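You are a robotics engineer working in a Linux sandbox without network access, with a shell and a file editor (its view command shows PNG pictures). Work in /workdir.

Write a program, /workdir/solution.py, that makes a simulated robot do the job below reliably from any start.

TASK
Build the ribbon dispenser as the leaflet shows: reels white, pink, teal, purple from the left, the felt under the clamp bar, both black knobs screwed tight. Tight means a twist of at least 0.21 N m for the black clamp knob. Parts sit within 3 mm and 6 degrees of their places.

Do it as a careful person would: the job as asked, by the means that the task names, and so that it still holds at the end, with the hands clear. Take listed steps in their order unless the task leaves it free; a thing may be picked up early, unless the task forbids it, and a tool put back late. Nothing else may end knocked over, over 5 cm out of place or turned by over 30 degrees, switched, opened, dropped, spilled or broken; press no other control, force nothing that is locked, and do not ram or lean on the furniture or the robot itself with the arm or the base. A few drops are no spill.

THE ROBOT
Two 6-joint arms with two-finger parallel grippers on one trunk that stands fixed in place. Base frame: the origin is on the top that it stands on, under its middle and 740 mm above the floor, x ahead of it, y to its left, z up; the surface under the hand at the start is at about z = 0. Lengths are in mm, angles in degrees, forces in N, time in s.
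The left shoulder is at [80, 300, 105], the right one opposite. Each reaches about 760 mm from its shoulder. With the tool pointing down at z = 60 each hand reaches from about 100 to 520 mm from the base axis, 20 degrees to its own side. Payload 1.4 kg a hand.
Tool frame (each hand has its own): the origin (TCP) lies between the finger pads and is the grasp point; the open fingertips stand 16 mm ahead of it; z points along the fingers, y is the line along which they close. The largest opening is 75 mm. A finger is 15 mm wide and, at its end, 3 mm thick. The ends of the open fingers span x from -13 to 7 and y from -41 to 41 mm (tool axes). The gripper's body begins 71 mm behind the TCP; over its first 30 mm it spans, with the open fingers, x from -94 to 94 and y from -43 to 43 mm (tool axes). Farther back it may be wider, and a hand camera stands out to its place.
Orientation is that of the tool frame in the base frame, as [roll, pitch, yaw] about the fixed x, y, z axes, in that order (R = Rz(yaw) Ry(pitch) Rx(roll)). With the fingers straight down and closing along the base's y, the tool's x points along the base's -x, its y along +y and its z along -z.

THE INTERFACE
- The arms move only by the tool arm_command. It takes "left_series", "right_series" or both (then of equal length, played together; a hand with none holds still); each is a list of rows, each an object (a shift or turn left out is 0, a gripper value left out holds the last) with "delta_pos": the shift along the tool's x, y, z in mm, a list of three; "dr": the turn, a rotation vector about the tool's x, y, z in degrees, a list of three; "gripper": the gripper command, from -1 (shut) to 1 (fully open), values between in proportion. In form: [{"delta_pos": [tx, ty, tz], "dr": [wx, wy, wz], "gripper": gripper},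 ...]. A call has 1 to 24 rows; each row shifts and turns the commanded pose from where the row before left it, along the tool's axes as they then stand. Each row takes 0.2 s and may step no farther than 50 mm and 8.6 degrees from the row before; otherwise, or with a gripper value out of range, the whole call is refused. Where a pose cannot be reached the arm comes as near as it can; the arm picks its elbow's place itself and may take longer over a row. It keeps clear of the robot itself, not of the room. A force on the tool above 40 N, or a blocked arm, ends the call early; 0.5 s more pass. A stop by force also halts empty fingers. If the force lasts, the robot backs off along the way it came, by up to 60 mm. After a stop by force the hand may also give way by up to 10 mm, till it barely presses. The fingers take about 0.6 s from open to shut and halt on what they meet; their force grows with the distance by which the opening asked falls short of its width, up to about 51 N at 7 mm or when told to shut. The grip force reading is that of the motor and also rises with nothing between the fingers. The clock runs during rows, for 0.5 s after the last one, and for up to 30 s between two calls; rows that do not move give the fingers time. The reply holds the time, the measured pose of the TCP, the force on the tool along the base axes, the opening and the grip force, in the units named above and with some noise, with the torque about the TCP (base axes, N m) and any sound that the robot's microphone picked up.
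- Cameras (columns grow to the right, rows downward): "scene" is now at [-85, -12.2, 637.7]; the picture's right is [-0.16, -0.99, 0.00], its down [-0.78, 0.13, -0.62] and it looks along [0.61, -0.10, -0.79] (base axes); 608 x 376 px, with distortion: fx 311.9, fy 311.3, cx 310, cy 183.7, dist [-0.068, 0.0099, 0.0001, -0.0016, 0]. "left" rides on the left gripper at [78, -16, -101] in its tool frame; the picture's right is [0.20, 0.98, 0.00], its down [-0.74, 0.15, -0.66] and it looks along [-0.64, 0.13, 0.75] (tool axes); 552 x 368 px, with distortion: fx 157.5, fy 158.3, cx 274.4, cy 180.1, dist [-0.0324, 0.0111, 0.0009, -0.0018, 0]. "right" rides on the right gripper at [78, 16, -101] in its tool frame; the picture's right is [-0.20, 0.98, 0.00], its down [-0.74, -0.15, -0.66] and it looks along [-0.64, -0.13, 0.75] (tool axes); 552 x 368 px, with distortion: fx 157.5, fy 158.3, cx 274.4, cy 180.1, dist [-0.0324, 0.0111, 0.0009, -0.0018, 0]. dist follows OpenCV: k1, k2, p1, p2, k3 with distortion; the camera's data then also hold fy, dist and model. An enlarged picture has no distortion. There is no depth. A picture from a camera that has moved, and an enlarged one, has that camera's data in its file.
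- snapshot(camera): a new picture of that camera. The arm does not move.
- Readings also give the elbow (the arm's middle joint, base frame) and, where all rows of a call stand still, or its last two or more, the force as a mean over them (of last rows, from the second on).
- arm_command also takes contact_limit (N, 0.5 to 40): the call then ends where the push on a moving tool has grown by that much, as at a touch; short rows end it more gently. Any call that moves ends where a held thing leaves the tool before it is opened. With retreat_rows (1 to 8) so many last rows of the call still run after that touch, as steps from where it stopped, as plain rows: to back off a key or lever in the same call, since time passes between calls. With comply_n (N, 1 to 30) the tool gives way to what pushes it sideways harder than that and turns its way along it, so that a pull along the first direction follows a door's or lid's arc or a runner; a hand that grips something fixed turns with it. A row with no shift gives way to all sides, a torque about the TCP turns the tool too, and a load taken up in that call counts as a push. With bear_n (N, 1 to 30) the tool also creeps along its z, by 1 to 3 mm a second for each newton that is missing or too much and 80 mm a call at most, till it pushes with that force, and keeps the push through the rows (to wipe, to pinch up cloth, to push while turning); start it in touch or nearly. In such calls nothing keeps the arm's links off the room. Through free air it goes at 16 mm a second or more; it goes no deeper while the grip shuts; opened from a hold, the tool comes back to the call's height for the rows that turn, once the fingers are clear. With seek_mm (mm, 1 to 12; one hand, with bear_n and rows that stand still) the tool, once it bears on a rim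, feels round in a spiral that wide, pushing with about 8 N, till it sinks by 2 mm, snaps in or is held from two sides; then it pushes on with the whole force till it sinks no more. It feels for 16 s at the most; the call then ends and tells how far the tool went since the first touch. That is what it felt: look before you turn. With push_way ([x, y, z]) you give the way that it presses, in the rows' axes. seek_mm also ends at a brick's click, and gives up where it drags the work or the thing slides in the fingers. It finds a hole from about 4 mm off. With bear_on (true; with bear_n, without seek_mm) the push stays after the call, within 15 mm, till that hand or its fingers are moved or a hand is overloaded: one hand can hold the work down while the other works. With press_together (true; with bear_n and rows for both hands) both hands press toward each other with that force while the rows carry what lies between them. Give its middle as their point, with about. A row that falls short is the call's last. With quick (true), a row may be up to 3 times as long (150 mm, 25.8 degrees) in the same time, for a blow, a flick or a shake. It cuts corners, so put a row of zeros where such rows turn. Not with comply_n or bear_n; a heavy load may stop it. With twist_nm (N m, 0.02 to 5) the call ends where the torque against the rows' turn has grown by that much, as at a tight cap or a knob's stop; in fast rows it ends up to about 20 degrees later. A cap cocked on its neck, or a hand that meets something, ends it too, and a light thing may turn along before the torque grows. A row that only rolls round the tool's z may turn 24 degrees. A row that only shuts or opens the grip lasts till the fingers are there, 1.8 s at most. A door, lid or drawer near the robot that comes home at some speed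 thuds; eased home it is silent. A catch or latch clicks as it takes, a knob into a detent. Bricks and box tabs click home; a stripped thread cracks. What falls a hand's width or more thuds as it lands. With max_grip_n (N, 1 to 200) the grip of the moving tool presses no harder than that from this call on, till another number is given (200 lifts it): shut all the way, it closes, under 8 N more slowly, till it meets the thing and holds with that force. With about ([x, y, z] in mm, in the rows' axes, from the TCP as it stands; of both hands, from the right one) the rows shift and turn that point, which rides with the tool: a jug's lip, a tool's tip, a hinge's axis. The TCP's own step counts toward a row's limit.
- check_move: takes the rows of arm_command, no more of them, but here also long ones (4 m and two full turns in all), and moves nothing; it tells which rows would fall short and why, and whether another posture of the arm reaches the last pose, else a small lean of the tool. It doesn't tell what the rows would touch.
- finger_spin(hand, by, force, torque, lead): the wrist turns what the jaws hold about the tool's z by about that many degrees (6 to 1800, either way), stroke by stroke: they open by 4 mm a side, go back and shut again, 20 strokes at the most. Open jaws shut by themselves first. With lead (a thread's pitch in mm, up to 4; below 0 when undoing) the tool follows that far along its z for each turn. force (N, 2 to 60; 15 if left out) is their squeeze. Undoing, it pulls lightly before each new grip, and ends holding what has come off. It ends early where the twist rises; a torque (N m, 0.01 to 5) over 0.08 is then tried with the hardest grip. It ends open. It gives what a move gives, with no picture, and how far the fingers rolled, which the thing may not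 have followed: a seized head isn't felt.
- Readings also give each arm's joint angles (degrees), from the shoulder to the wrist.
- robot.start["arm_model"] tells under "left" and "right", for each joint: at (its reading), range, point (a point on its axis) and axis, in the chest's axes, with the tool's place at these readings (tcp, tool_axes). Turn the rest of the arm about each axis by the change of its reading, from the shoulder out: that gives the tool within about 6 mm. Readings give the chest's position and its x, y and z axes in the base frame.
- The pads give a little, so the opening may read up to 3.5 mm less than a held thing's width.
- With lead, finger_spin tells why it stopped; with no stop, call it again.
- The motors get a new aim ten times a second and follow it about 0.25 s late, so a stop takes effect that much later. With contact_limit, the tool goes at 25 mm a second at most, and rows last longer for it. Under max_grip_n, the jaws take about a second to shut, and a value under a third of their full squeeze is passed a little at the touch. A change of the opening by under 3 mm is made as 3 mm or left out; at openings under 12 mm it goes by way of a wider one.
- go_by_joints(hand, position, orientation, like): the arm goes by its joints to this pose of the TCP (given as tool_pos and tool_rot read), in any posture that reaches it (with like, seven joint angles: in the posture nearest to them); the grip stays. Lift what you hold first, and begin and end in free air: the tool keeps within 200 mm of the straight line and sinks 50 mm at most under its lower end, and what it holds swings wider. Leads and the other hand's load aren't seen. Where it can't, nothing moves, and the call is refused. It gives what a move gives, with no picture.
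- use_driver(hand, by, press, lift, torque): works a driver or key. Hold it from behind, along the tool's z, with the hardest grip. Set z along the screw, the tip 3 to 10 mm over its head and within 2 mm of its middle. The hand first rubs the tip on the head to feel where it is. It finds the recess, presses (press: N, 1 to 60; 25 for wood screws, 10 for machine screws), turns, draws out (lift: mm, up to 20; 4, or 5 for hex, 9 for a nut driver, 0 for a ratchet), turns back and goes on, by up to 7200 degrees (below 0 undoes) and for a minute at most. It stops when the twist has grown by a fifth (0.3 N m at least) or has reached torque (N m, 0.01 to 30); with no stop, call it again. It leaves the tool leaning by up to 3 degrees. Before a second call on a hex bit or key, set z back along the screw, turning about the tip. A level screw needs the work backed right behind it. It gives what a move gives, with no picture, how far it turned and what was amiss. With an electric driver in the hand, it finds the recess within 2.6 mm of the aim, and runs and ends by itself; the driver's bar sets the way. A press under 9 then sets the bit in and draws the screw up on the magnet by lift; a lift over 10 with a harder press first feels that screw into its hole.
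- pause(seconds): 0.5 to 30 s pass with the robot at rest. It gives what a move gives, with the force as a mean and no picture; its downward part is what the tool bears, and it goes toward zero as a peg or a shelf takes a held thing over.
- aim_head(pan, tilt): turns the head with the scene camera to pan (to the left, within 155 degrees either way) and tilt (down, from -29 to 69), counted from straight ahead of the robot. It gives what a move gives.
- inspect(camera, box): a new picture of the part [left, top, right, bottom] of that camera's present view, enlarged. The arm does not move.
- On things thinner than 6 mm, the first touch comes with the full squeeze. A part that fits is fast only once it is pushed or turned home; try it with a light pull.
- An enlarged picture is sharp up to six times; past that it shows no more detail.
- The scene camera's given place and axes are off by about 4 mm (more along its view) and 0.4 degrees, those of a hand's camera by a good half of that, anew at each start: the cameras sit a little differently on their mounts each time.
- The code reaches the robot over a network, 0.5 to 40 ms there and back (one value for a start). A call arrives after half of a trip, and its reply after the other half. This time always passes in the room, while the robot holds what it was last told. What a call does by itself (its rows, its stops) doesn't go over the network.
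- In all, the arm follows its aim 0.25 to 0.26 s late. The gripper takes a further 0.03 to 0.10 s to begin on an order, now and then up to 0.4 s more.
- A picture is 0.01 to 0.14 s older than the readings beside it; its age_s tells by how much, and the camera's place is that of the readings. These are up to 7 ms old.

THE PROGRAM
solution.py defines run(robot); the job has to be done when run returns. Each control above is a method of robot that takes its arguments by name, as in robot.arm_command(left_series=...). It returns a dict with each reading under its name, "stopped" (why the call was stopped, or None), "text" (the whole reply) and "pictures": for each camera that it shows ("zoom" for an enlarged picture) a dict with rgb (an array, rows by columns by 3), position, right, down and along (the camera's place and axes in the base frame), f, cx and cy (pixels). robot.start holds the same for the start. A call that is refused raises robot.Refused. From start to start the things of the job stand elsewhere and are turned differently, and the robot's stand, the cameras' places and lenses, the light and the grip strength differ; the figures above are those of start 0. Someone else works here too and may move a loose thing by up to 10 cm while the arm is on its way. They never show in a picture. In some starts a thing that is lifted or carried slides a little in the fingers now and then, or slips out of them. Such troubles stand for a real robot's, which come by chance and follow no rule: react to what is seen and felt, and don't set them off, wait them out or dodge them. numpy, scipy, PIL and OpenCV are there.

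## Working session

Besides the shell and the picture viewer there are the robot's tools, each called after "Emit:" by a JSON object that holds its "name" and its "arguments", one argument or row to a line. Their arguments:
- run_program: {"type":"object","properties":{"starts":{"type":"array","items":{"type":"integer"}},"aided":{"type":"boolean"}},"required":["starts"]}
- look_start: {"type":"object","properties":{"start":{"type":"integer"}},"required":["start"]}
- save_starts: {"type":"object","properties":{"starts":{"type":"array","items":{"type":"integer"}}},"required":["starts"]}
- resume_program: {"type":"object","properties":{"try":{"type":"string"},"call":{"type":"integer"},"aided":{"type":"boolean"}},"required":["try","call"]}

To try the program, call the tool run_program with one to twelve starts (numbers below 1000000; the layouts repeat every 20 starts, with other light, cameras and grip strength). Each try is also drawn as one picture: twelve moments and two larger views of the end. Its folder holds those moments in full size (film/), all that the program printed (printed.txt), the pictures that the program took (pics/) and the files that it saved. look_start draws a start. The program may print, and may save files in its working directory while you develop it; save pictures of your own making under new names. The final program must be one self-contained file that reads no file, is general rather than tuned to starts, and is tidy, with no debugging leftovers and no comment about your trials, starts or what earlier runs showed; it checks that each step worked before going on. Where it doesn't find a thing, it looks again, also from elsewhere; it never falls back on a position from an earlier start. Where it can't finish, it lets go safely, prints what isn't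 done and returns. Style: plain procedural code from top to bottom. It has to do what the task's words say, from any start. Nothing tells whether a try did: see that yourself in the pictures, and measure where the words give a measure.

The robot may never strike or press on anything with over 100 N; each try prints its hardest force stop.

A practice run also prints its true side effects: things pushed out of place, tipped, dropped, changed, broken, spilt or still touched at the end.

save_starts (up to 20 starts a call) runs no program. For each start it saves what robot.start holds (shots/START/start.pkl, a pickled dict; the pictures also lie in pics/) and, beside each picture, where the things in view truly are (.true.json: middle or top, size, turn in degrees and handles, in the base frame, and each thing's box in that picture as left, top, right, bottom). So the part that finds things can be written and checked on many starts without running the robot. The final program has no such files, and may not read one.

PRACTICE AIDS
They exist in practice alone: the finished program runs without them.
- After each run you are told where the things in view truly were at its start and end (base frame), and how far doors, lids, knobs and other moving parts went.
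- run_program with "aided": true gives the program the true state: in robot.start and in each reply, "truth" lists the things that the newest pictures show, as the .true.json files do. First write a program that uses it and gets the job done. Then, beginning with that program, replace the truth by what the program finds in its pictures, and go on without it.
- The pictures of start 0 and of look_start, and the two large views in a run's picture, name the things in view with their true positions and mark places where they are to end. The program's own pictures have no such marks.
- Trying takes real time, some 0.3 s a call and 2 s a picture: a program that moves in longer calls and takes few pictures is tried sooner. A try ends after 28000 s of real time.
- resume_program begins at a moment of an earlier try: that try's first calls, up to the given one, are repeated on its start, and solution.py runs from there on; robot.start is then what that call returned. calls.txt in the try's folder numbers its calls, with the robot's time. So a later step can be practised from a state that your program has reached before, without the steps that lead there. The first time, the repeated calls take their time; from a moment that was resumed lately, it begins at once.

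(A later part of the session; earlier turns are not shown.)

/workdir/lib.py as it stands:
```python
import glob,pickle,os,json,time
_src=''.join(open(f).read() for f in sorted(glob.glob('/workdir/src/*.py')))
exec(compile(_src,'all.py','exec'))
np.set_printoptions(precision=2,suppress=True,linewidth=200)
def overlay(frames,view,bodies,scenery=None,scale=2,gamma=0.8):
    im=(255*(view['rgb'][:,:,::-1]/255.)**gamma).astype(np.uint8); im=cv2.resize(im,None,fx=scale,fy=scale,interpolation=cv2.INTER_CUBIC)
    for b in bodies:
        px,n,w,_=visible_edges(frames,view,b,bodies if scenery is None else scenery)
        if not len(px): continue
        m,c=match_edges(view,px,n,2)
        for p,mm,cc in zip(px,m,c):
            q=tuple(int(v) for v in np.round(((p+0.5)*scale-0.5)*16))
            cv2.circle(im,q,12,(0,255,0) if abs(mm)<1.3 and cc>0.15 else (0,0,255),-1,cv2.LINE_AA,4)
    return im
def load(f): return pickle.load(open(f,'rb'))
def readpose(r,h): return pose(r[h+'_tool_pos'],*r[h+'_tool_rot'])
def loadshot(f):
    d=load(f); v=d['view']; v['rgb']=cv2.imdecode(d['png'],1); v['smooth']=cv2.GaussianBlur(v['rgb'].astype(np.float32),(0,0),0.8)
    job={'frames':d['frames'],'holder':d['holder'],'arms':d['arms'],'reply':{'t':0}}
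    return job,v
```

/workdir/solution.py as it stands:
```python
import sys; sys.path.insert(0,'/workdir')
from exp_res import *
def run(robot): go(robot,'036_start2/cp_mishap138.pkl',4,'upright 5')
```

View /workdir/runs/038_start2/film.png

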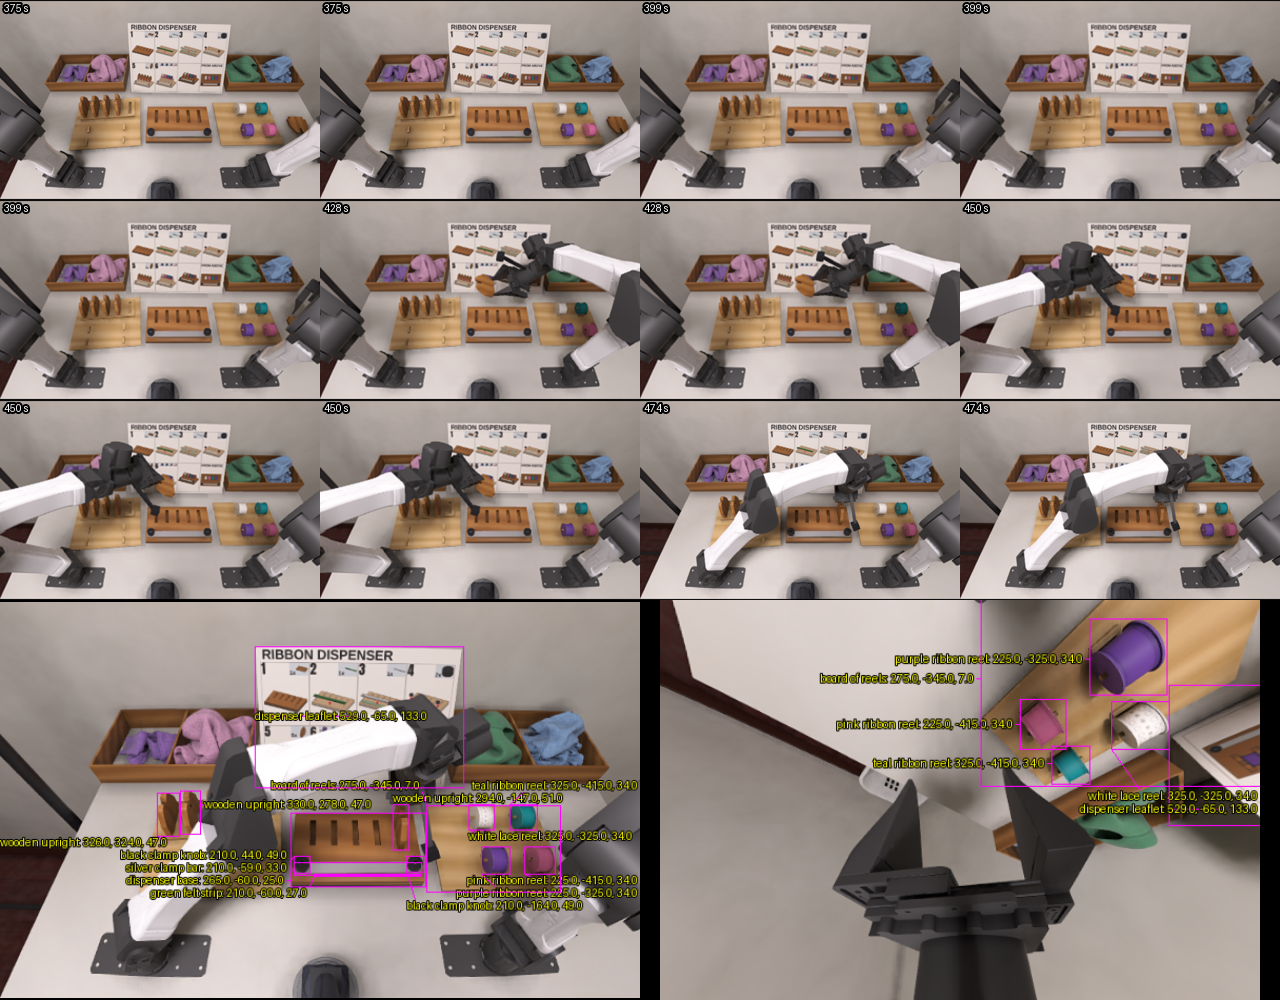

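```bash
cd /workdir && ls && wc -l src/*.py && cat exp_drop.py && cat mk.py
```

```text
__pycache__
an1.py
bias.py
cal2.py
cal3.py
cal4.py
cal5.py
cal6.py
cal_base.pkl
cal_base.py
cal_mount.pkl
cal_rack.pkl
calib.py
dev.py
dv.py
ed.py
exp.py
exp_drop.py
exp_felt.py
exp_res.py
exp_seek.py
exp_stroke.py
fin.py
fin2.py
inject.py
lib.py
mk.py
mont.py
ms.py
pics
refit.py
runs
shots
show.sh
sl.py
sl2.py
sol_034.py
solution.py
src
src_025
src_029
src_033
src_035
st
st.py
start0
t1.py
t2.py
t3.py
tc.py
td.py
tf.py
tk.py
tk2.py
tp.py
tr.py
    9 src/0_head.py
   19 src/1_dbg.py
  145 src/a_geom.py
  123 src/b_parts.py
  181 src/c_fit.py
  157 src/d_arm.py
  111 src/e_look.py
  144 src/f_route.py
  433 src/g_handle.py
   78 src/h_screw.py
  245 src/i_find.py
  136 src/j_main.py
 1781 total
import lib
from lib import *
from inject import Dropper
import os,re
def run(robot):
    seed=int(re.search(r'start(\d+)',os.getcwd()).group(1)); rng=np.random.default_rng(seed)
    job=begin(Dropper(robot,seed)); get_ready(job); take_stock(job)
    lib.screw_down=lambda *a: None
    real=lib.put_in; todo={int(rng.choice(c)) for c in ([0,1],[2,3],[4,5,6,7,8],[9,10,11,12])}; cur=[0]
    def put(job,name,seat):
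        job['robot'].armed=cur[0] in todo; todo.discard(cur[0])
        try: real(job,name,seat)
        finally: job['robot'].armed=False
    lib.put_in=put
    for step,(kind,seat) in enumerate(STEPS):
        cur[0]=step
        try:
            name=mount(job,kind,seat); job["done"][name], job["frames"][name] = step, seat
            checkpoint(job, name.replace(' ', ''))
        except job['mishaps'] as e:
            log(job,'FAILED',e); print('FAILED',e); give_up(job)
            if kind=='upright': break
    check_work(job); print('done',len(job['done']))
import glob,sys
final = 'final' in sys.argv
out=''
for f in sorted(glob.glob('/workdir/src/*.py')):
    if final and f.endswith('1_dbg.py'): continue
    s=''.join(l for l in open(f) if not (final and l.rstrip().endswith('# DBG')))
    out += s.strip('\n')+'\n\n\n'
open('/workdir/solution.py','w').write(out.rstrip('\n')+'\n')
compile(out,'s','exec'); print(len(out.split('\n')),'lines')
```

```bash
cd /workdir && cat src/0_head.py src/1_dbg.py src/a_geom.py src/b_parts.py
```

```text
"""Builds the ribbon dispenser."""
import cv2
import numpy as np
from scipy.spatial import ConvexHull
from scipy.spatial.transform import Rotation

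SPACING = 1.5


import os, pickle, time  # DBG
np.set_printoptions(precision=2, suppress=True, linewidth=250)  # DBG
def log(job, *a):  # DBG
    with open('log.txt', 'a') as f: print(f"{job['reply']['t']:6.1f}", *a, file=f)  # DBG
def shot(job, view, bodies, others):  # DBG
    n = job['nshot'] = job.get('nshot', 0) + 1  # DBG
    im = (255 * (view['rgb'][:, :, ::-1] / 255.) ** 0.75).astype(np.uint8)  # DBG
    for b in bodies:  # DBG
        px, nr, w, _ = visible_edges(job['frames'], view, b, others)  # DBG
        if not len(px): continue  # DBG
        m, c = match_edges(view, px, nr, 2)  # DBG
        for p, mm, cc in zip(px, m, c): cv2.circle(im, tuple(int(v) for v in np.round(p * 16)), 10, (0, 255, 0) if abs(mm) < 1.3 and cc > 0.15 else (0, 0, 255), -1, cv2.LINE_AA, 4)  # DBG
    os.makedirs('o', exist_ok=True); cv2.imwrite(f'o/{n:03d}.jpg', im)  # DBG
    pickle.dump(dict(view={k: v for k, v in view.items() if k not in ('smooth', 'distances', 'rgb')}, png=cv2.imencode('.png', view['rgb'])[1], frames=job['frames'], holder=job['holder'], arms=job['arms']), open(f'o/{n:03d}.pkl', 'wb'))  # DBG
    log(job, '   shot', n)  # DBG
def checkpoint(job, name):  # DBG
    pickle.dump({k: v for k, v in job.items() if k not in ('robot', 'reply', 'mishaps')}, open(f'cp_{name}.pkl', 'wb')); log(job, 'CHECKPOINT', name)  # DBG
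def restore(robot, path):  # DBG
    job = pickle.load(open('/workdir/runs/' + path, 'rb')); job['robot'] = robot; job['mishaps'] = (Failed, robot.Refused); job['nshot'] = 0; job.setdefault('misses', []); take_reading(job, robot.start); return job  # DBG
# ---------------------------------------------------------------- poses

def pose(position=(0, 0, 0), x=0.0, y=0.0, z=0.0):
    """A 4x4 pose: turned about the fixed x, y and z axes (degrees), then shifted."""
    T = np.eye(4)
    T[:3, :3] = Rotation.from_euler("xyz", [x, y, z], degrees=True).as_matrix()
    T[:3, 3] = position
    return T


def inv(T):
    return np.linalg.inv(T)


def carry(T, points):
    return np.asarray(points, float) @ T[:3, :3].T + T[:3, 3]


def moved(T, shift):
    """T shifted along the axes that it is given in."""
    return pose(shift) @ T


def nudged(T, step):
    """T shifted and turned in its own axes by [mm, mm, mm, degrees, degrees, degrees]."""
    D = np.eye(4)
    D[:3, :3] = cv2.Rodrigues(np.radians(np.asarray(step[3:], float)))[0]
    D[:3, 3] = step[:3]
    return T @ D


def step_between(A, B):
    """The step that nudges A to B."""
    D = inv(A) @ B
    return np.r_[D[:3, 3], Rotation.from_matrix(D[:3, :3]).as_rotvec(degrees=True)]


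def heading(T):
    return np.degrees(np.arctan2(T[1, 0], T[0, 0]))


def lean(T):
    return np.degrees(np.arccos(np.clip(T[2, 2], -1, 1)))


def unit(v):
    v = np.asarray(v, float)
    return v / (np.linalg.norm(v, axis=-1, keepdims=True) + 1e-12)


# ---------------------------------------------------------------- shapes
# A shape lists edge samples, round sides (whose outline depends on the viewer) and convex solids (which hide
# what lies behind them). An edge sample is a row: point, tangent, the normals of its two faces, weight.

def edge(a, b, face1, face2, weight=1.0, margin=0.7):
    a, b = np.asarray(a, float), np.asarray(b, float)
    length = np.linalg.norm(b - a)
    count = max(2, int(length / SPACING))
    along = np.linspace(margin, length - margin, count)[:, None]
    rest = np.r_[unit(b - a), unit(face1), unit(face2), weight]
    return np.c_[a + along * unit(b - a), np.tile(rest, (count, 1))]


def ring(centre, radius, face, hole=False, weight=1.0):
    """A circular edge of a flat face with the normal `face`."""
    face = unit(face)
    u = unit(np.cross(face, np.roll(face, 1)))
    count = max(20, int(2 * np.pi * radius / SPACING))
    angle = np.arange(count)[:, None] * 2 * np.pi / count
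    out = np.cos(angle) * u + np.sin(angle) * np.cross(face, u)
    faces = np.tile(face, (count, 1))
    return np.c_[centre + radius * out, np.cross(face, out), faces, faces if hole else out, np.full(count, weight)]


def solid(points):
    """The bounding planes and corners of the convex hull of points."""
    points = np.asarray(points, float)
    planes = ConvexHull(points).equations
    return planes[np.unique(planes.round(4), axis=0, return_index=True)[1]], points


def prism(outline, low, high, axis):
    """The two copies of a flat outline at low and high along axis."""
    outline = np.asarray(outline, float)
    return [np.insert(outline, axis, level, axis=1) for level in (low, high)]


def prism_edges(outline, low, high, axis, weights=(1.0, 1.0), ribs=()):
    """The edges of a prism: both outlines and the ribs at the listed corners. The outline runs anticlockwise."""
    outline = np.asarray(outline, float)
    run = np.roll(outline, -1, axis=0) - outline
    sides = np.insert(np.c_[run[:, 1], -run[:, 0]], axis, 0, axis=1)
    ends = prism(outline, low, high, axis)
    rows = [edge(ends[0][i], ends[1][i], sides[i - 1], sides[i]) for i in ribs]
    for corners, sign, weight in zip(ends, (-1, 1), weights):
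        for i in range(len(outline) if weight else 0):
            rows.append(edge(corners[i - 1], corners[i], sign * np.eye(3)[axis], sides[i - 1], weight))
    return rows


def rectangle(half_x, half_y, x=0.0, y=0.0):
    return np.array([(-half_x, -half_y), (half_x, -half_y), (half_x, half_y), (-half_x, half_y)]) + (x, y)


def circle(radius, x=0.0, y=0.0, count=20):
    angle = np.arange(count) * 2 * np.pi / count
    return np.c_[x + radius * np.cos(angle), y + radius * np.sin(angle)]


def shape(edges=(), solids=(), rounds=()):
    return {"edges": np.vstack([np.zeros((0, 13)), *edges]), "rounds": list(rounds),
            "solids": [solid(np.vstack(points)) for points in solids]}


def outline_samples(form, eye):
    """The edge samples of a shape that face a viewer at eye (in the shape's axes)."""
    rows = [form["edges"]]
    for start, end, radius, weight in form["rounds"]:
        axis = unit(np.subtract(end, start))
        toward = eye - start - axis * np.dot(eye - start, axis)
        distance = np.linalg.norm(toward)
        if distance > 1.5 * radius:
            toward, cosine = toward / distance, radius / distance
            for sign in (-1, 1):
                out = cosine * toward + sign * np.sqrt(1 - cosine ** 2) * np.cross(axis, toward)
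                rows.append(edge(start + radius * out, end + radius * out, toward, -toward, weight, 0.3))
    rows = np.vstack(rows)
    sight = unit(eye - rows[:, :3])
    facing = np.c_[np.sum(sight * rows[:, 6:9], axis=1), np.sum(sight * rows[:, 9:12], axis=1)]
    rows = rows.copy()
    crease = (facing.min(axis=1) > 0) & (np.sum(rows[:, 6:9] * rows[:, 9:12], axis=1) < 0.99)
    rows[crease, 12] *= 0.4
    return rows[facing.max(axis=1) > 0.03]


def hidden_by(planes, eye, points, grown):
    """Which sight lines from eye to points pass through a convex solid, grown by so many mm."""
    start = planes[:, :3] @ eye + planes[:, 3] - grown
    slope = (points - eye) @ planes[:, :3].T
    crossing = -start / np.where(np.abs(slope) < 1e-9, 1e-9, slope)
    enter = np.where(slope < 0, crossing, 0).max(axis=1)
    leave = np.where(slope >= 0, crossing, 1).min(axis=1)
    return np.maximum(enter, 0) < np.minimum(leave, 1)


# ---------------------------------------------------------------- the parts (mm)
# Every part's x points away from the robot and its y to the left, as the part sits in the finished dispenser.

UP = np.array([0.0, 0.0, 1.0])
BASE_TOP, SLOT_X, SLOT_PITCH = 24.0, 29.8, 43.4
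STUD_X, STUD_Y, STUD_TOP = -54.2, 104.0, 50.0
THICKNESS = {"felt": 5.0, "bar": 8.0}
CLAMP_TOP = BASE_TOP + THICKNESS["felt"] + THICKNESS["bar"]
TAB, UPRIGHT_TOP, AXLE_HEIGHT = 12.0, 78.0, 59.0
KNOB_HEIGHT, REEL_RADIUS = 13.0, 26.0
BOARD_TOP, BATTEN_TOP = 8.0, 16.0
BOARDS = ("base", "rack", "tray")
REEL_ORDER = ("white", "pink", "teal", "purple")
PARTS = ("felt", "bar", "knob 1", "knob 2", *(f"upright {k}" for k in range(1, 6)), *REEL_ORDER)

# The leaflet's steps: what is put in, and its seat on the base.
STEPS = [("felt", pose((STUD_X, 0, BASE_TOP))), ("bar", pose((STUD_X, 0, BASE_TOP + THICKNESS["felt"]))),
         *(("knob", pose((STUD_X, y, CLAMP_TOP))) for y in (STUD_Y, -STUD_Y)),
         *(("upright", pose((SLOT_X, k * SLOT_PITCH, BASE_TOP - TAB))) for k in range(-2, 3)),
         *((name, pose((SLOT_X, (1.5 - k) * SLOT_PITCH, BASE_TOP - TAB + AXLE_HEIGHT))) for k, name in enumerate(REEL_ORDER))]

# How far a seated part can be from its seat (mm along and degrees about x, y, z).
PLAY = {"felt": (1, 1, 0.5, 0.2, 1, 0.4), "bar": (0.5, 0.5, 0.3, 0.1, 0.3, 0.2), "knob": (0.3, 0.3, 0.3, 0.5, 0.5, 0.1),
        "upright": (0.4, 0.3, 0.1, 1.5, 0.5, 0.4), "reel": (0.7, 1, 0.5, 2, 0.1, 2)}


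def base_shape():
    outline = rectangle(77.15, 124.65)
    edges, rounds = prism_edges(outline, 0, BASE_TOP, 2, (0, 0.4)), []
    for k in range(-2, 3):
        rim = prism(rectangle(30.3, 6.3, SLOT_X, k * SLOT_PITCH), 0, BASE_TOP, 2)[1]
        edges += [edge(rim[i - 1], rim[i], UP, UP) for i in range(4)]
    for side in (-1, 1):
        tip = np.array([STUD_X, side * STUD_Y, STUD_TOP])
        edges.append(ring(tip, 2.0, UP, hole=True, weight=0.5))
        rounds.append((tip - 12 * UP, tip - 2 * UP, 3.0, 2.0))
    return shape(edges, [prism(outline, 0, BASE_TOP, 2)], rounds)


def strip_shape(thickness):
    outline = rectangle(11, 118)
    edges = prism_edges(outline, 0, thickness, 2, (0.7, 1), range(4))
    edges += [ring((0, side * STUD_Y, thickness), 3.7, UP, hole=True, weight=2) for side in (-1, 1)]
    return shape(edges, [prism(outline, 0, thickness, 2)])


def upright_shape():
    half = [(29.75, 0), (29.75, 12.45), (39.7, 12.45), (39.7, 44.7), (21.85, UPRIGHT_TOP), (9, UPRIGHT_TOP), (4.1, 70), (4.1, 55.5)]
    mirrored = [(-x, z) for x, z in half[::-1]]
    pieces = [half[:2] + mirrored[-2:], half[2:4] + [(33.9, 55.5), (-33.9, 55.5)] + mirrored[-4:-2], half[3:], mirrored[:5]]
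    return shape(prism_edges(half + mirrored, -5.84, 5.84, 1, ribs=range(16)), [prism(p, -5.84, 5.84, 1) for p in pieces])


def reel_shape():
    axis = np.array([0.0, 1.0, 0.0])
    edges, rounds = [], [(-10 * axis, 10 * axis, 23.4, 1.0)]
    solids = [prism(circle(23.4), -13.5, 13.5, 1)]
    for out in (axis, -axis):
        edges += [ring(15.1 * out, REEL_RADIUS, out), ring(13.5 * out, REEL_RADIUS, -out, weight=0.7)]
        rounds.append((15.5 * out, 20 * out, 3.4, 1.0))
        solids.append(prism(circle(REEL_RADIUS, count=32), 13.5 * out[1], 15.1 * out[1], 1))
    return shape(edges, solids, rounds)


def knob_shape():
    top = KNOB_HEIGHT * UP
    edges = [ring(top, 13.6, UP), ring(0 * UP, 13.6, -UP, weight=0.6), ring(top, 3.27, UP, hole=True, weight=2)]
    return shape(edges, [prism(circle(13.6), 0, KNOB_HEIGHT, 2)], [(0 * UP, top, 13.6, 1.0)])


def rack_shape():
    """The board on which the strips lie, on battens, and the uprights stand, in a slotted block."""
    board, block = rectangle(115, 134.7), rectangle(45, 110, 55)
    edges = prism_edges(board, 0, BOARD_TOP, 2, (0, 0.5))
    edges[2][:, 12] *= 0.2
    return shape(edges, [prism(board, 0, BOARD_TOP, 2), prism(block, 0, 16, 2)])


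def tray_shape():
    board = rectangle(100, 125)
    return shape(prism_edges(board, 0, BOARD_TOP, 2, (0, 0.5)), [prism(board, 0, BOARD_TOP, 2)])


def finger_shape(side):
    """A finger, with y counted from its pad."""
    flip, near = np.array([1, side, 1.0]), (1, 0, 0)
    lines = [((5.7, 3.45, 13), (5.75, 7.7, -11)), ((5.95, 9.2, -15.5), (5.8, 24, -50.5)), ((-10.5, 0.25, 10.9), (-32, 1.05, -13.4))]
    edges = [edge(flip * start, flip * end, near, near) for start, end in lines]
    levels = [(16, -7, 0.2, 3), (-13, -37, 1.2, 7.5), (-53, -85, 2.5, 25), (-72, -92, 3, 25)]
    slices = [flip * [(x, y, z) for x in (far, 5.7) for y in (inner, outer)] for z, far, inner, outer in levels]
    return shape(edges, [slices[:2], slices[1:]])


def camera_shape(side):
    """The hand's camera on its stalk."""
    stalk = [prism(rectangle(7, 7, 90, -18 * side), -130, -120, 2)[0], prism(rectangle(7, 7, -12), -165, -145, 2)[0]]
    return shape(solids=[prism(rectangle(17, 15, 87, -18 * side), -128, -98, 2), stalk])


SHAPES = {"base": base_shape(), "felt": strip_shape(THICKNESS["felt"]), "bar": strip_shape(THICKNESS["bar"]),
          "upright": upright_shape(), "reel": reel_shape(), "knob": knob_shape(), "rack": rack_shape(),
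          "tray": tray_shape()}
MIDDLES = {kind: np.mean([points.mean(axis=0) for _, points in form["solids"]], axis=0) for kind, form in SHAPES.items()}
STUDS_AND_BACKDROP = shape(solids=[*(prism(circle(3, STUD_X, y, 4), 0, STUD_TOP, 2) for y in (-STUD_Y, STUD_Y)),
                                   prism([(155, 0), (500, 0), (500, 270), (350, 270)], -220, 220, 1),
                                   prism(rectangle(150, 600, 330), 0, 75, 2)])
SIDE, OTHER = {"left": 1, "right": -1}, {"left": "right", "right": "left"}
FINGERS = {side: finger_shape(side) for side in (-1, 1)}
PALM = shape(solids=[prism(rectangle(51, 45, -44), -101, -66, 2), prism(circle(36, -44, count=12), -250, -100, 2)])
SHOULDER_X, SHOULDER_Y = 60.0, 300.0
FEET = shape(solids=[prism(circle(60, count=8), 0, 60, 2),
                     *(prism(rectangle(37, 101, SHOULDER_X, y), 0, 5, 2) for y in (-SHOULDER_Y, SHOULDER_Y))])
SHOULDERS = shape(solids=[prism(circle(38, SHOULDER_X, y, 12), 0, 30, 2) + prism(circle(62, SHOULDER_X, y, 12), 75, 140, 2)
                          for y in (-SHOULDER_Y, SHOULDER_Y)])
CAMERAS = {hand: camera_shape(side) for hand, side in SIDE.items()}


def resting(kind, x=0.0, y=0.0):
    """A part turned about its y and tipped about x, with its middle over the origin and its lowest point at z = 0."""
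    T = pose(x=x) @ pose(y=y) @ pose(-MIDDLES[kind])
    return moved(T, (0, 0, -min(carry(T, points)[:, 2].min() for _, points in SHAPES[kind]["solids"])))
```

```bash
cd /workdir && cat src/c_fit.py src/d_arm.py
```

```text
# ---------------------------------------------------------------- pictures and fitting shapes to them
# Poses are chains of named frames and fixed transforms. A view is a picture with its camera's chain. A body is a
# shape with its chain. Fitting changes the named frames until the bodies' edges lie on the pictures' edges.

def chained(frames, chain):
    T = np.eye(4)
    for link in chain:
        T = T @ (frames[link] if isinstance(link, str) else link)
    return T


def camera_pose(picture):
    T = np.eye(4)
    axes = np.c_[picture["right"], picture["down"], picture["along"]]
    T[:3, :3] = Rotation.from_matrix(axes).as_matrix()
    T[:3, 3] = picture["position"]
    return T


def make_view(picture, chain):
    rgb = np.ascontiguousarray(picture["rgb"][:, :, :3])
    return {"chain": chain, "rgb": rgb, "smooth": cv2.GaussianBlur(rgb.astype(np.float32), (0, 0), 0.8),
            "focal": np.array([picture["f"], picture.get("fy", picture["f"])], float),
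            "centre": np.array([picture["cx"], picture["cy"]], float) - 0.5,
            "dist": np.array(picture.get("dist", np.zeros(5)), float), "size": np.array(rgb.shape[1::-1])}


def project(view, points):
    """Pixels of points given in the camera's axes."""
    xy = np.clip(points[:, :2] / np.maximum(points[:, 2:], 1.0), -3, 3)
    k1, k2, p1, p2, k3 = view["dist"]
    x, y = xy.T
    r2 = x * x + y * y
    gain = 1 + r2 * (k1 + r2 * (k2 + r2 * k3))
    bent = np.c_[x * gain + 2 * p1 * x * y + p2 * (r2 + 2 * x * x), y * gain + 2 * p2 * x * y + p1 * (r2 + 2 * y * y)]
    return bent * view["focal"] + view["centre"]


def sample(image, pixels):
    pixels = np.asarray(pixels, np.float32)
    return cv2.remap(image, pixels[..., 0], pixels[..., 1], cv2.INTER_LINEAR, borderMode=cv2.BORDER_REPLICATE)


def edge_distances(view):
    """For each of 12 edge directions, how far every pixel is from an edge of about that direction."""
    if "distances" not in view:
        level = cv2.GaussianBlur(np.log(view["smooth"] + 20), (0, 0), 0.8)
        gx, gy = cv2.Scharr(level, cv2.CV_32F, 1, 0) / 32, cv2.Scharr(level, cv2.CV_32F, 0, 1) / 32
        best = np.argmax(gx ** 2 + gy ** 2, axis=2)[:, :, None]
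        gx, gy = np.take_along_axis(gx, best, 2)[:, :, 0], np.take_along_axis(gy, best, 2)[:, :, 0]
        low = max(0.018, 3 * np.median(np.hypot(gx, gy))) * 1e4
        found = cv2.Canny((gx * 1e4).astype(np.int16), (gy * 1e4).astype(np.int16), low, 1.6 * low, L2gradient=True)
        direction = np.degrees(np.arctan2(gy, gx))
        maps = []
        for k in range(12):
            fitting = (found > 0) & (np.abs((direction - 15 * k + 90) % 180 - 90) < 17)
            distance = cv2.distanceTransform((~fitting).astype(np.uint8), cv2.DIST_L2, 3)
            maps.append(np.pad(np.minimum(distance, 99), 1, constant_values=99))
        view["distances"] = np.array(maps)
    return view["distances"]


def visible_edges(frames, view, body, scenery, free=()):
    """A body's visible edge samples in a view: pixels, normals, weights and the pixels' slopes by the free frames."""
    camera, T = chained(frames, view["chain"]), chained(frames, body["chain"])
    rows = outline_samples(body["shape"], carry(inv(T), camera[:3, 3]))
    world = carry(T, rows[:, :3])
    local = carry(inv(camera), world)
    pixels = project(view, local)
    keep = (local[:, 2] > 20) & np.all((pixels > 2) & (pixels < view["size"] - 3), axis=1)
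    for other in [body] + [b for b in scenery if b["name"] != body["name"] and b["spares"] != view["chain"][0]]:
        if not keep.any():
            break
        back = inv(chained(frames, other["chain"]))
        for planes, _ in other["shape"]["solids"]:
            grown = -0.15 if other is body else other["halo"]
            keep[keep] = ~hidden_by(planes, carry(back, camera[:3, 3]), carry(back, world[keep]), grown)
    rows, world, local, pixels = rows[keep], world[keep], local[keep], pixels[keep]
    run = project(view, local + 0.1 * rows[:, 3:6] @ (camera[:3, :3].T @ T[:3, :3]).T) - pixels
    weights = rows[:, 12] * np.minimum(1, np.linalg.norm(run, axis=1) * 10 * SPACING / 5)
    by_point = np.stack([project(view, local + 0.01 * camera[k, :3]) - pixels for k in range(3)], axis=2) * 100
    slopes = np.zeros((len(rows), 2, 6 * len(free)))
    for chain, sign in ((body["chain"], 1), (view["chain"], -1)):
        for i, link in enumerate(chain):
            if isinstance(link, str) and link in free:
                F, k = chained(frames, chain[:i + 1]), 6 * list(free).index(link)
                swing = np.radians(np.cross(F[:3, :3].T, (world - F[:3, 3])[:, None]))
                slopes[:, :, k:k + 3] += sign * by_point @ F[:3, :3]
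                slopes[:, :, k + 3:k + 6] += sign * by_point @ swing.transpose(0, 2, 1)
    return pixels, unit(run[:, ::-1] * (1, -1)), weights, slopes


def match_edges(view, pixels, normals, reach):
    """For each sample, how far along its normal the likeliest picture edge lies, and how clear that edge is."""
    steps = np.arange(-reach - 2, reach + 3)
    lines = pixels[:, None] + steps[:, None] * normals[:, None]
    along = 1.3 * (normals[:, ::-1] * (1, -1))[:, None]
    colours = (sample(view["smooth"], lines - along) + sample(view["smooth"], lines)
               + sample(view["smooth"], lines + along)) / 3
    change = (colours[:, 2:] - colours[:, :-2]) / (colours.mean(axis=(1, 2), keepdims=True) + 20)
    strength = np.linalg.norm(change, axis=2)
    before, middle, after = strength[:, :-2], strength[:, 1:-1], strength[:, 2:]
    clear = np.where((middle >= before) & (middle > after), np.clip((middle - 0.03) / 0.15, 0, 1), 0)
    merit = clear * (1 + np.minimum(middle, 1)) * np.exp(-(steps[2:-2] / reach) ** 2)
    at = np.arange(len(pixels)), merit.argmax(axis=1)
    bend = np.minimum(before[at] - 2 * middle[at] + after[at], -1e-6)
    return steps[2:-2][at[1]] + np.clip(0.5 * (before[at] - after[at]) / bend, -0.5, 0.5), clear[at]


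def search(frames, views, bodies, scenery, spreads, tries=3000):
    """Coarse fit: an annealed random search over the frames named in spreads. Returns the share of edges met."""
    random = np.random.default_rng(0)
    sigma = np.concatenate(list(spreads.values()))
    tables = []
    for view in views:
        seen = [visible_edges(frames, view, body, scenery, spreads) for body in bodies]
        pixels, normals, weights, slopes = (np.concatenate(part) for part in zip(*seen))
        if weights.sum() > 5:
            pick = np.searchsorted(np.cumsum(weights), np.linspace(0.002, 0.998, 160) * weights.sum())
            turn = np.round(np.degrees(np.arctan2(normals[pick, 1], normals[pick, 0])) / 15).astype(int) % 12
            tables.append((edge_distances(view), pixels[pick], turn, slopes[pick] * sigma, weights.sum()))
    if not tables:
        return 0.0
    _, sway, ways = np.linalg.svd(np.vstack([t[3].reshape(-1, len(sigma)) for t in tables]), full_matrices=False)
    sway = sway / np.sqrt(160 * len(tables)) + 1e-6
    guesses = random.normal(size=(tries, len(sigma))) * 1.2
    guesses[0] = 0
    blur = max(3.0, 0.25 * np.sqrt(np.sum(sway[:3] ** 2)))
    while True:
        score = 0.0
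        for distances, pixels, turn, slopes, weight in tables:
            spots = (guesses @ (slopes @ ways.T).reshape(-1, len(sigma)).T).reshape(len(guesses), -1, 2) + pixels + 1.5
            column = np.clip(spots[..., 0], 0, distances.shape[2] - 1).astype(int)
            row = np.clip(spots[..., 1], 0, distances.shape[1] - 1).astype(int)
            score = score + weight * np.mean(1 / (1 + (distances[turn, row, column] / blur) ** 2), axis=1)
        score = score / sum(t[4] for t in tables)
        order = np.argsort(0.004 * np.sum(guesses ** 2, axis=1) - score)
        if blur < 1.3:
            break
        best = guesses[order[:tries // 40]]
        jitter = np.minimum(0.6, 0.9 * blur / sway) * random.uniform(0.2, 1, size=(14 * len(best), 1))
        guesses = np.vstack([best, np.repeat(best, 14, axis=0) + jitter * random.normal(size=jitter.shape)])
        blur *= 0.82
    for name, step in zip(spreads, (guesses[order[0]] @ ways * sigma).reshape(-1, 6)):
        frames[name] = nudged(frames[name], step)
    return score[order[0]]


def refine(frames, views, bodies, scenery, spreads, expected, reaches=(6, 4, 3, 2, 2)):
    """Fine fit by robust least squares, drawn toward the expected frames. Returns each body's share of edges met."""
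    prior = 1 / np.concatenate(list(spreads.values())) ** 2
    for reach in reaches:
        slopes, misses, weights, met = [np.zeros((0, len(prior)))], [[]], [[]], {b["name"]: [0, 0] for b in bodies}
        for view in views:
            for body in bodies:
                pixels, normals, weight, slope = visible_edges(frames, view, body, scenery, spreads)
                if len(pixels):
                    miss, clear = match_edges(view, pixels, normals, reach)
                    slopes.append(np.einsum("ni,nij->nj", normals, slope))
                    misses.append(miss)
                    weights.append(weight * clear)
                    met[body["name"]][0] += np.sum(weight * (clear > 0.15) * (np.abs(miss) < 1.3))
                    met[body["name"]][1] += np.sum(weight)
        slopes, misses, weights = np.vstack(slopes), np.concatenate(misses), np.concatenate(weights)
        drift = np.concatenate([step_between(expected[name], frames[name]) for name in spreads])
        step = np.zeros(len(prior))
        for width in (0.5 * reach, 0.35 * reach, 0.3 * reach):
            trust = 0.25 * weights / (1 + ((misses - slopes @ step) / width) ** 2)
            normal = slopes.T @ (slopes * trust[:, None]) + np.diag(prior)
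            step = np.linalg.solve(normal, slopes.T @ (trust * misses) - prior * drift)
        for name, part in zip(spreads, step.reshape(-1, 6)):
            frames[name] = nudged(frames[name], part)
    doubt = dict(zip(spreads, np.sqrt(np.diag(np.linalg.inv(normal))).reshape(-1, 6)))
    return {name: good / max(total, 15) for name, (good, total) in met.items()}, doubt


def make_body(name, form, chain, halo=1.0, spares=None):
    """A body hides what lies behind it or within its halo, except from the camera that it spares."""
    return {"name": name, "shape": form, "chain": chain, "halo": halo, "spares": spares}


# ---------------------------------------------------------------- the arms
# Readings come from the motors and differ from the true pose. Each arm keeps an estimate of that difference (six
# joint offsets and a shift), which is renewed whenever its camera has placed the hand. Goals are true poses.

JOINTS = [0, 1, 3, 4, 5, 6]
OFFSET_SPREAD = np.array([1, 1, 1, 1.5, 1.5, 1.5, 3, 3, 3]) ** 2


class Failed(Exception):
    """A step of the job did not work."""


def make_arm(start, hand):
    model, chest = start["arm_model"][hand], np.array(start["chest position"])
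    rest = pose(model["tcp"] + chest)
    rest[:3, :3] = Rotation.from_matrix(np.transpose(model["tool_axes"])).as_matrix()
    return {"at": np.array(model["at"])[JOINTS], "range": np.array(model["range"])[JOINTS], "rest": rest,
            "point": np.array(model["point"])[JOINTS] + chest, "axis": unit(np.array(model["axis"])[JOINTS]),
            "offsets": np.zeros(9), "aim": pose(start[hand + "_tool_pos"], *start[hand + "_tool_rot"])}


def forward(arm, joints):
    """The tool's pose at these joint angles, its slopes by them (mm and degrees a degree), and the joints' places."""
    T, axes, points = np.eye(4), [], []
    for axis, point, angle in zip(arm["axis"], arm["point"], joints - arm["at"]):
        axes.append(T[:3, :3] @ axis)
        points.append(carry(T, point))
        turn = np.eye(4)
        turn[:3, :3] = cv2.Rodrigues(axis * np.radians(angle))[0]
        turn[:3, 3] = point - turn[:3, :3] @ point
        T = T @ turn
    T = T @ arm["rest"]
    return T, np.vstack([np.radians(np.cross(axes, T[:3, 3] - points)).T, np.transpose(axes)]), np.array(points)


def gap(A, B):
    """The shift and turn from A to B along the base's axes."""
    return np.r_[B[:3, 3] - A[:3, 3], np.degrees(cv2.Rodrigues(B[:3, :3] @ A[:3, :3].T)[0].ravel())]


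def bridged(A, shift_and_turn):
    """A shifted and turned along the base's axes."""
    return nudged(A, (np.reshape(shift_and_turn, (2, 3)) @ A[:3, :3]).ravel())


def solve_joints(arm, goal, joints=None):
    """Joint angles for a pose, and the least room (degrees) that they leave; far below 0 if it is out of reach."""
    joints = np.array(arm["at"] if joints is None else joints, float)
    weight = np.array([1, 1, 1, 4, 4, 4.0])
    for _ in range(40):
        T, slopes, _ = forward(arm, joints)
        miss, slopes = gap(T, goal) * weight, slopes * weight[:, None]
        if np.linalg.norm(miss) < 0.02:
            room = np.minimum(joints - arm["range"][:, 0], arm["range"][:, 1] - joints)
            return joints, np.min(room - (0, 0, 22, 0, 0, 0))
        step = np.linalg.solve(slopes.T @ slopes + 0.01 * np.eye(6), slopes.T @ miss)
        joints += step * min(1, 20 / np.abs(step).max())
        joints[2] = max(joints[2], 4)
    return joints, -100.0


def offset_slopes(arm, joints):
    return np.c_[forward(arm, joints)[1], np.eye(6, 3)]


def take_reading(job, reply):
    job["reply"] = reply
    for hand, arm in job["arms"].items():
        arm["read"] = pose(reply[hand + "_tool_pos"], *reply[hand + "_tool_rot"])
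        arm["joints"] = np.array(reply[hand + "_joint angles"])[JOINTS]
        arm["opening"] = reply[hand + "_gripper_width"]
        job["frames"][hand] = bridged(arm["read"], offset_slopes(arm, arm["joints"]) @ arm["offsets"])
    return reply


def learn_offsets(job, hand):
    """Renew the arm's offsets so that they explain where its camera has just placed the hand."""
    arm = job["arms"][hand]
    slopes = offset_slopes(arm, arm["joints"])
    miss = gap(arm["read"], job["frames"][hand]) - slopes @ arm["offsets"]
    spread = slopes * OFFSET_SPREAD
    arm["offsets"] += spread.T @ np.linalg.solve(spread @ slopes.T + 1e-6 * np.eye(6), miss)


def as_read(arm, goal):
    """The reading at which the tool truly is at goal."""
    joints = solve_joints(arm, goal, arm["joints"])[0] - arm["offsets"][:6]
    return bridged(goal, -offset_slopes(arm, joints) @ arm["offsets"])


def rows_between(A, B, stride, turn=7.0):
    whole = gap(A, B)
    count = int(max(1, np.ceil(np.linalg.norm(whole[:3]) / stride), np.ceil(np.linalg.norm(whole[3:]) / turn)))
    stations = [bridged(A, whole * k / count) for k in range(count + 1)]
    steps = [step_between(a, b) for a, b in zip(stations, stations[1:])]
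    return [{"delta_pos": s[:3].tolist(), "dr": s[3:].tolist()} for s in steps]


def grip_value(opening):
    return float(np.clip(opening / 37.5 - 1, -1, 1))


def lifted(arm, T, height, tilt):
    """T raised to height, with the fingers tilted away from the shoulder by so many degrees more."""
    outward = unit((T[:3, 3] - arm["point"][0]) * (1, 1, 0))
    return bridged(T, np.r_[0, 0, max(0, height - T[2, 3]), tilt * np.cross(outward, UP)])


def within_reach(arm, aim):
    """The aim, tilted as little as it takes to keep the joints off their ends."""
    for tilt in range(0, 31, 3):
        tilted = lifted(arm, aim, aim[2, 3], tilt)
        if solve_joints(arm, tilted, arm["joints"])[1] > 0.5:
            return tilted
    return aim


def send(job, hand, aims, stride=30.0, opening=None):
    """Lead the commanded pose through aims (as read). Returns why the arm stopped short, or None."""
    arm, rows = job["arms"][hand], []
    for aim in aims:
        aim = within_reach(arm, aim)
        rows += rows_between(arm["aim"], aim, stride)
        arm["aim"] = aim
    if opening is not None:
        rows[0]["gripper"] = grip_value(opening)
    for first in range(0, len(rows), 24):
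        reply = take_reading(job, job["robot"].arm_command(**{hand + "_series": rows[first:first + 24]}))
        log(job, 'send', hand, len(rows), 'at', job["frames"][hand][:3, 3], 'lag', gap(arm["read"], arm["aim"]), 'F', reply[hand + "_contact_force"], 'w', arm["opening"], reply["stopped"] or '', [l for l in reply["text"].split("\n") if not l.startswith(('left_','right_','chest','head','t:'))] or '')  # DBG
        if reply["stopped"] or "out of reach" in reply["text"]:
            arm["aim"] = arm["read"]
            return reply["stopped"] or "out of reach"
    if np.linalg.norm(gap(arm["read"], arm["aim"])[:3]) > 22:
        rows, arm["aim"] = rows_between(arm["aim"], arm["read"], 40), arm["read"]
        take_reading(job, job["robot"].arm_command(**{hand + "_series": rows}))
        return "held back"
    return None


def move(job, hand, *goals, **options):
    """Move through true poses."""
    arm = job["arms"][hand]
    return send(job, hand, [as_read(arm, goal) for goal in goals], **options)


def set_grip(job, hand, opening, force=200):
    rows = [{"gripper": grip_value(opening)}]
    reply = take_reading(job, job["robot"].arm_command(**{hand + "_series": rows}, max_grip_n=force))
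    log(job, 'grip', hand, opening, '->', reply[hand + "_gripper_width"], reply[hand + "_grasp_force"], 'F', reply[hand + "_contact_force"], reply["stopped"] or '')  # DBG
    return job["arms"][hand]["opening"]


def pointing(position, yaw=0.0, tilt=0.0):
    """A tool pose: fingers down, closing along y and the camera at -x; then tilted forward and turned by yaw."""
    return pose(position, y=-tilt, z=yaw) @ np.diag([-1.0, 1, -1, 1])
```

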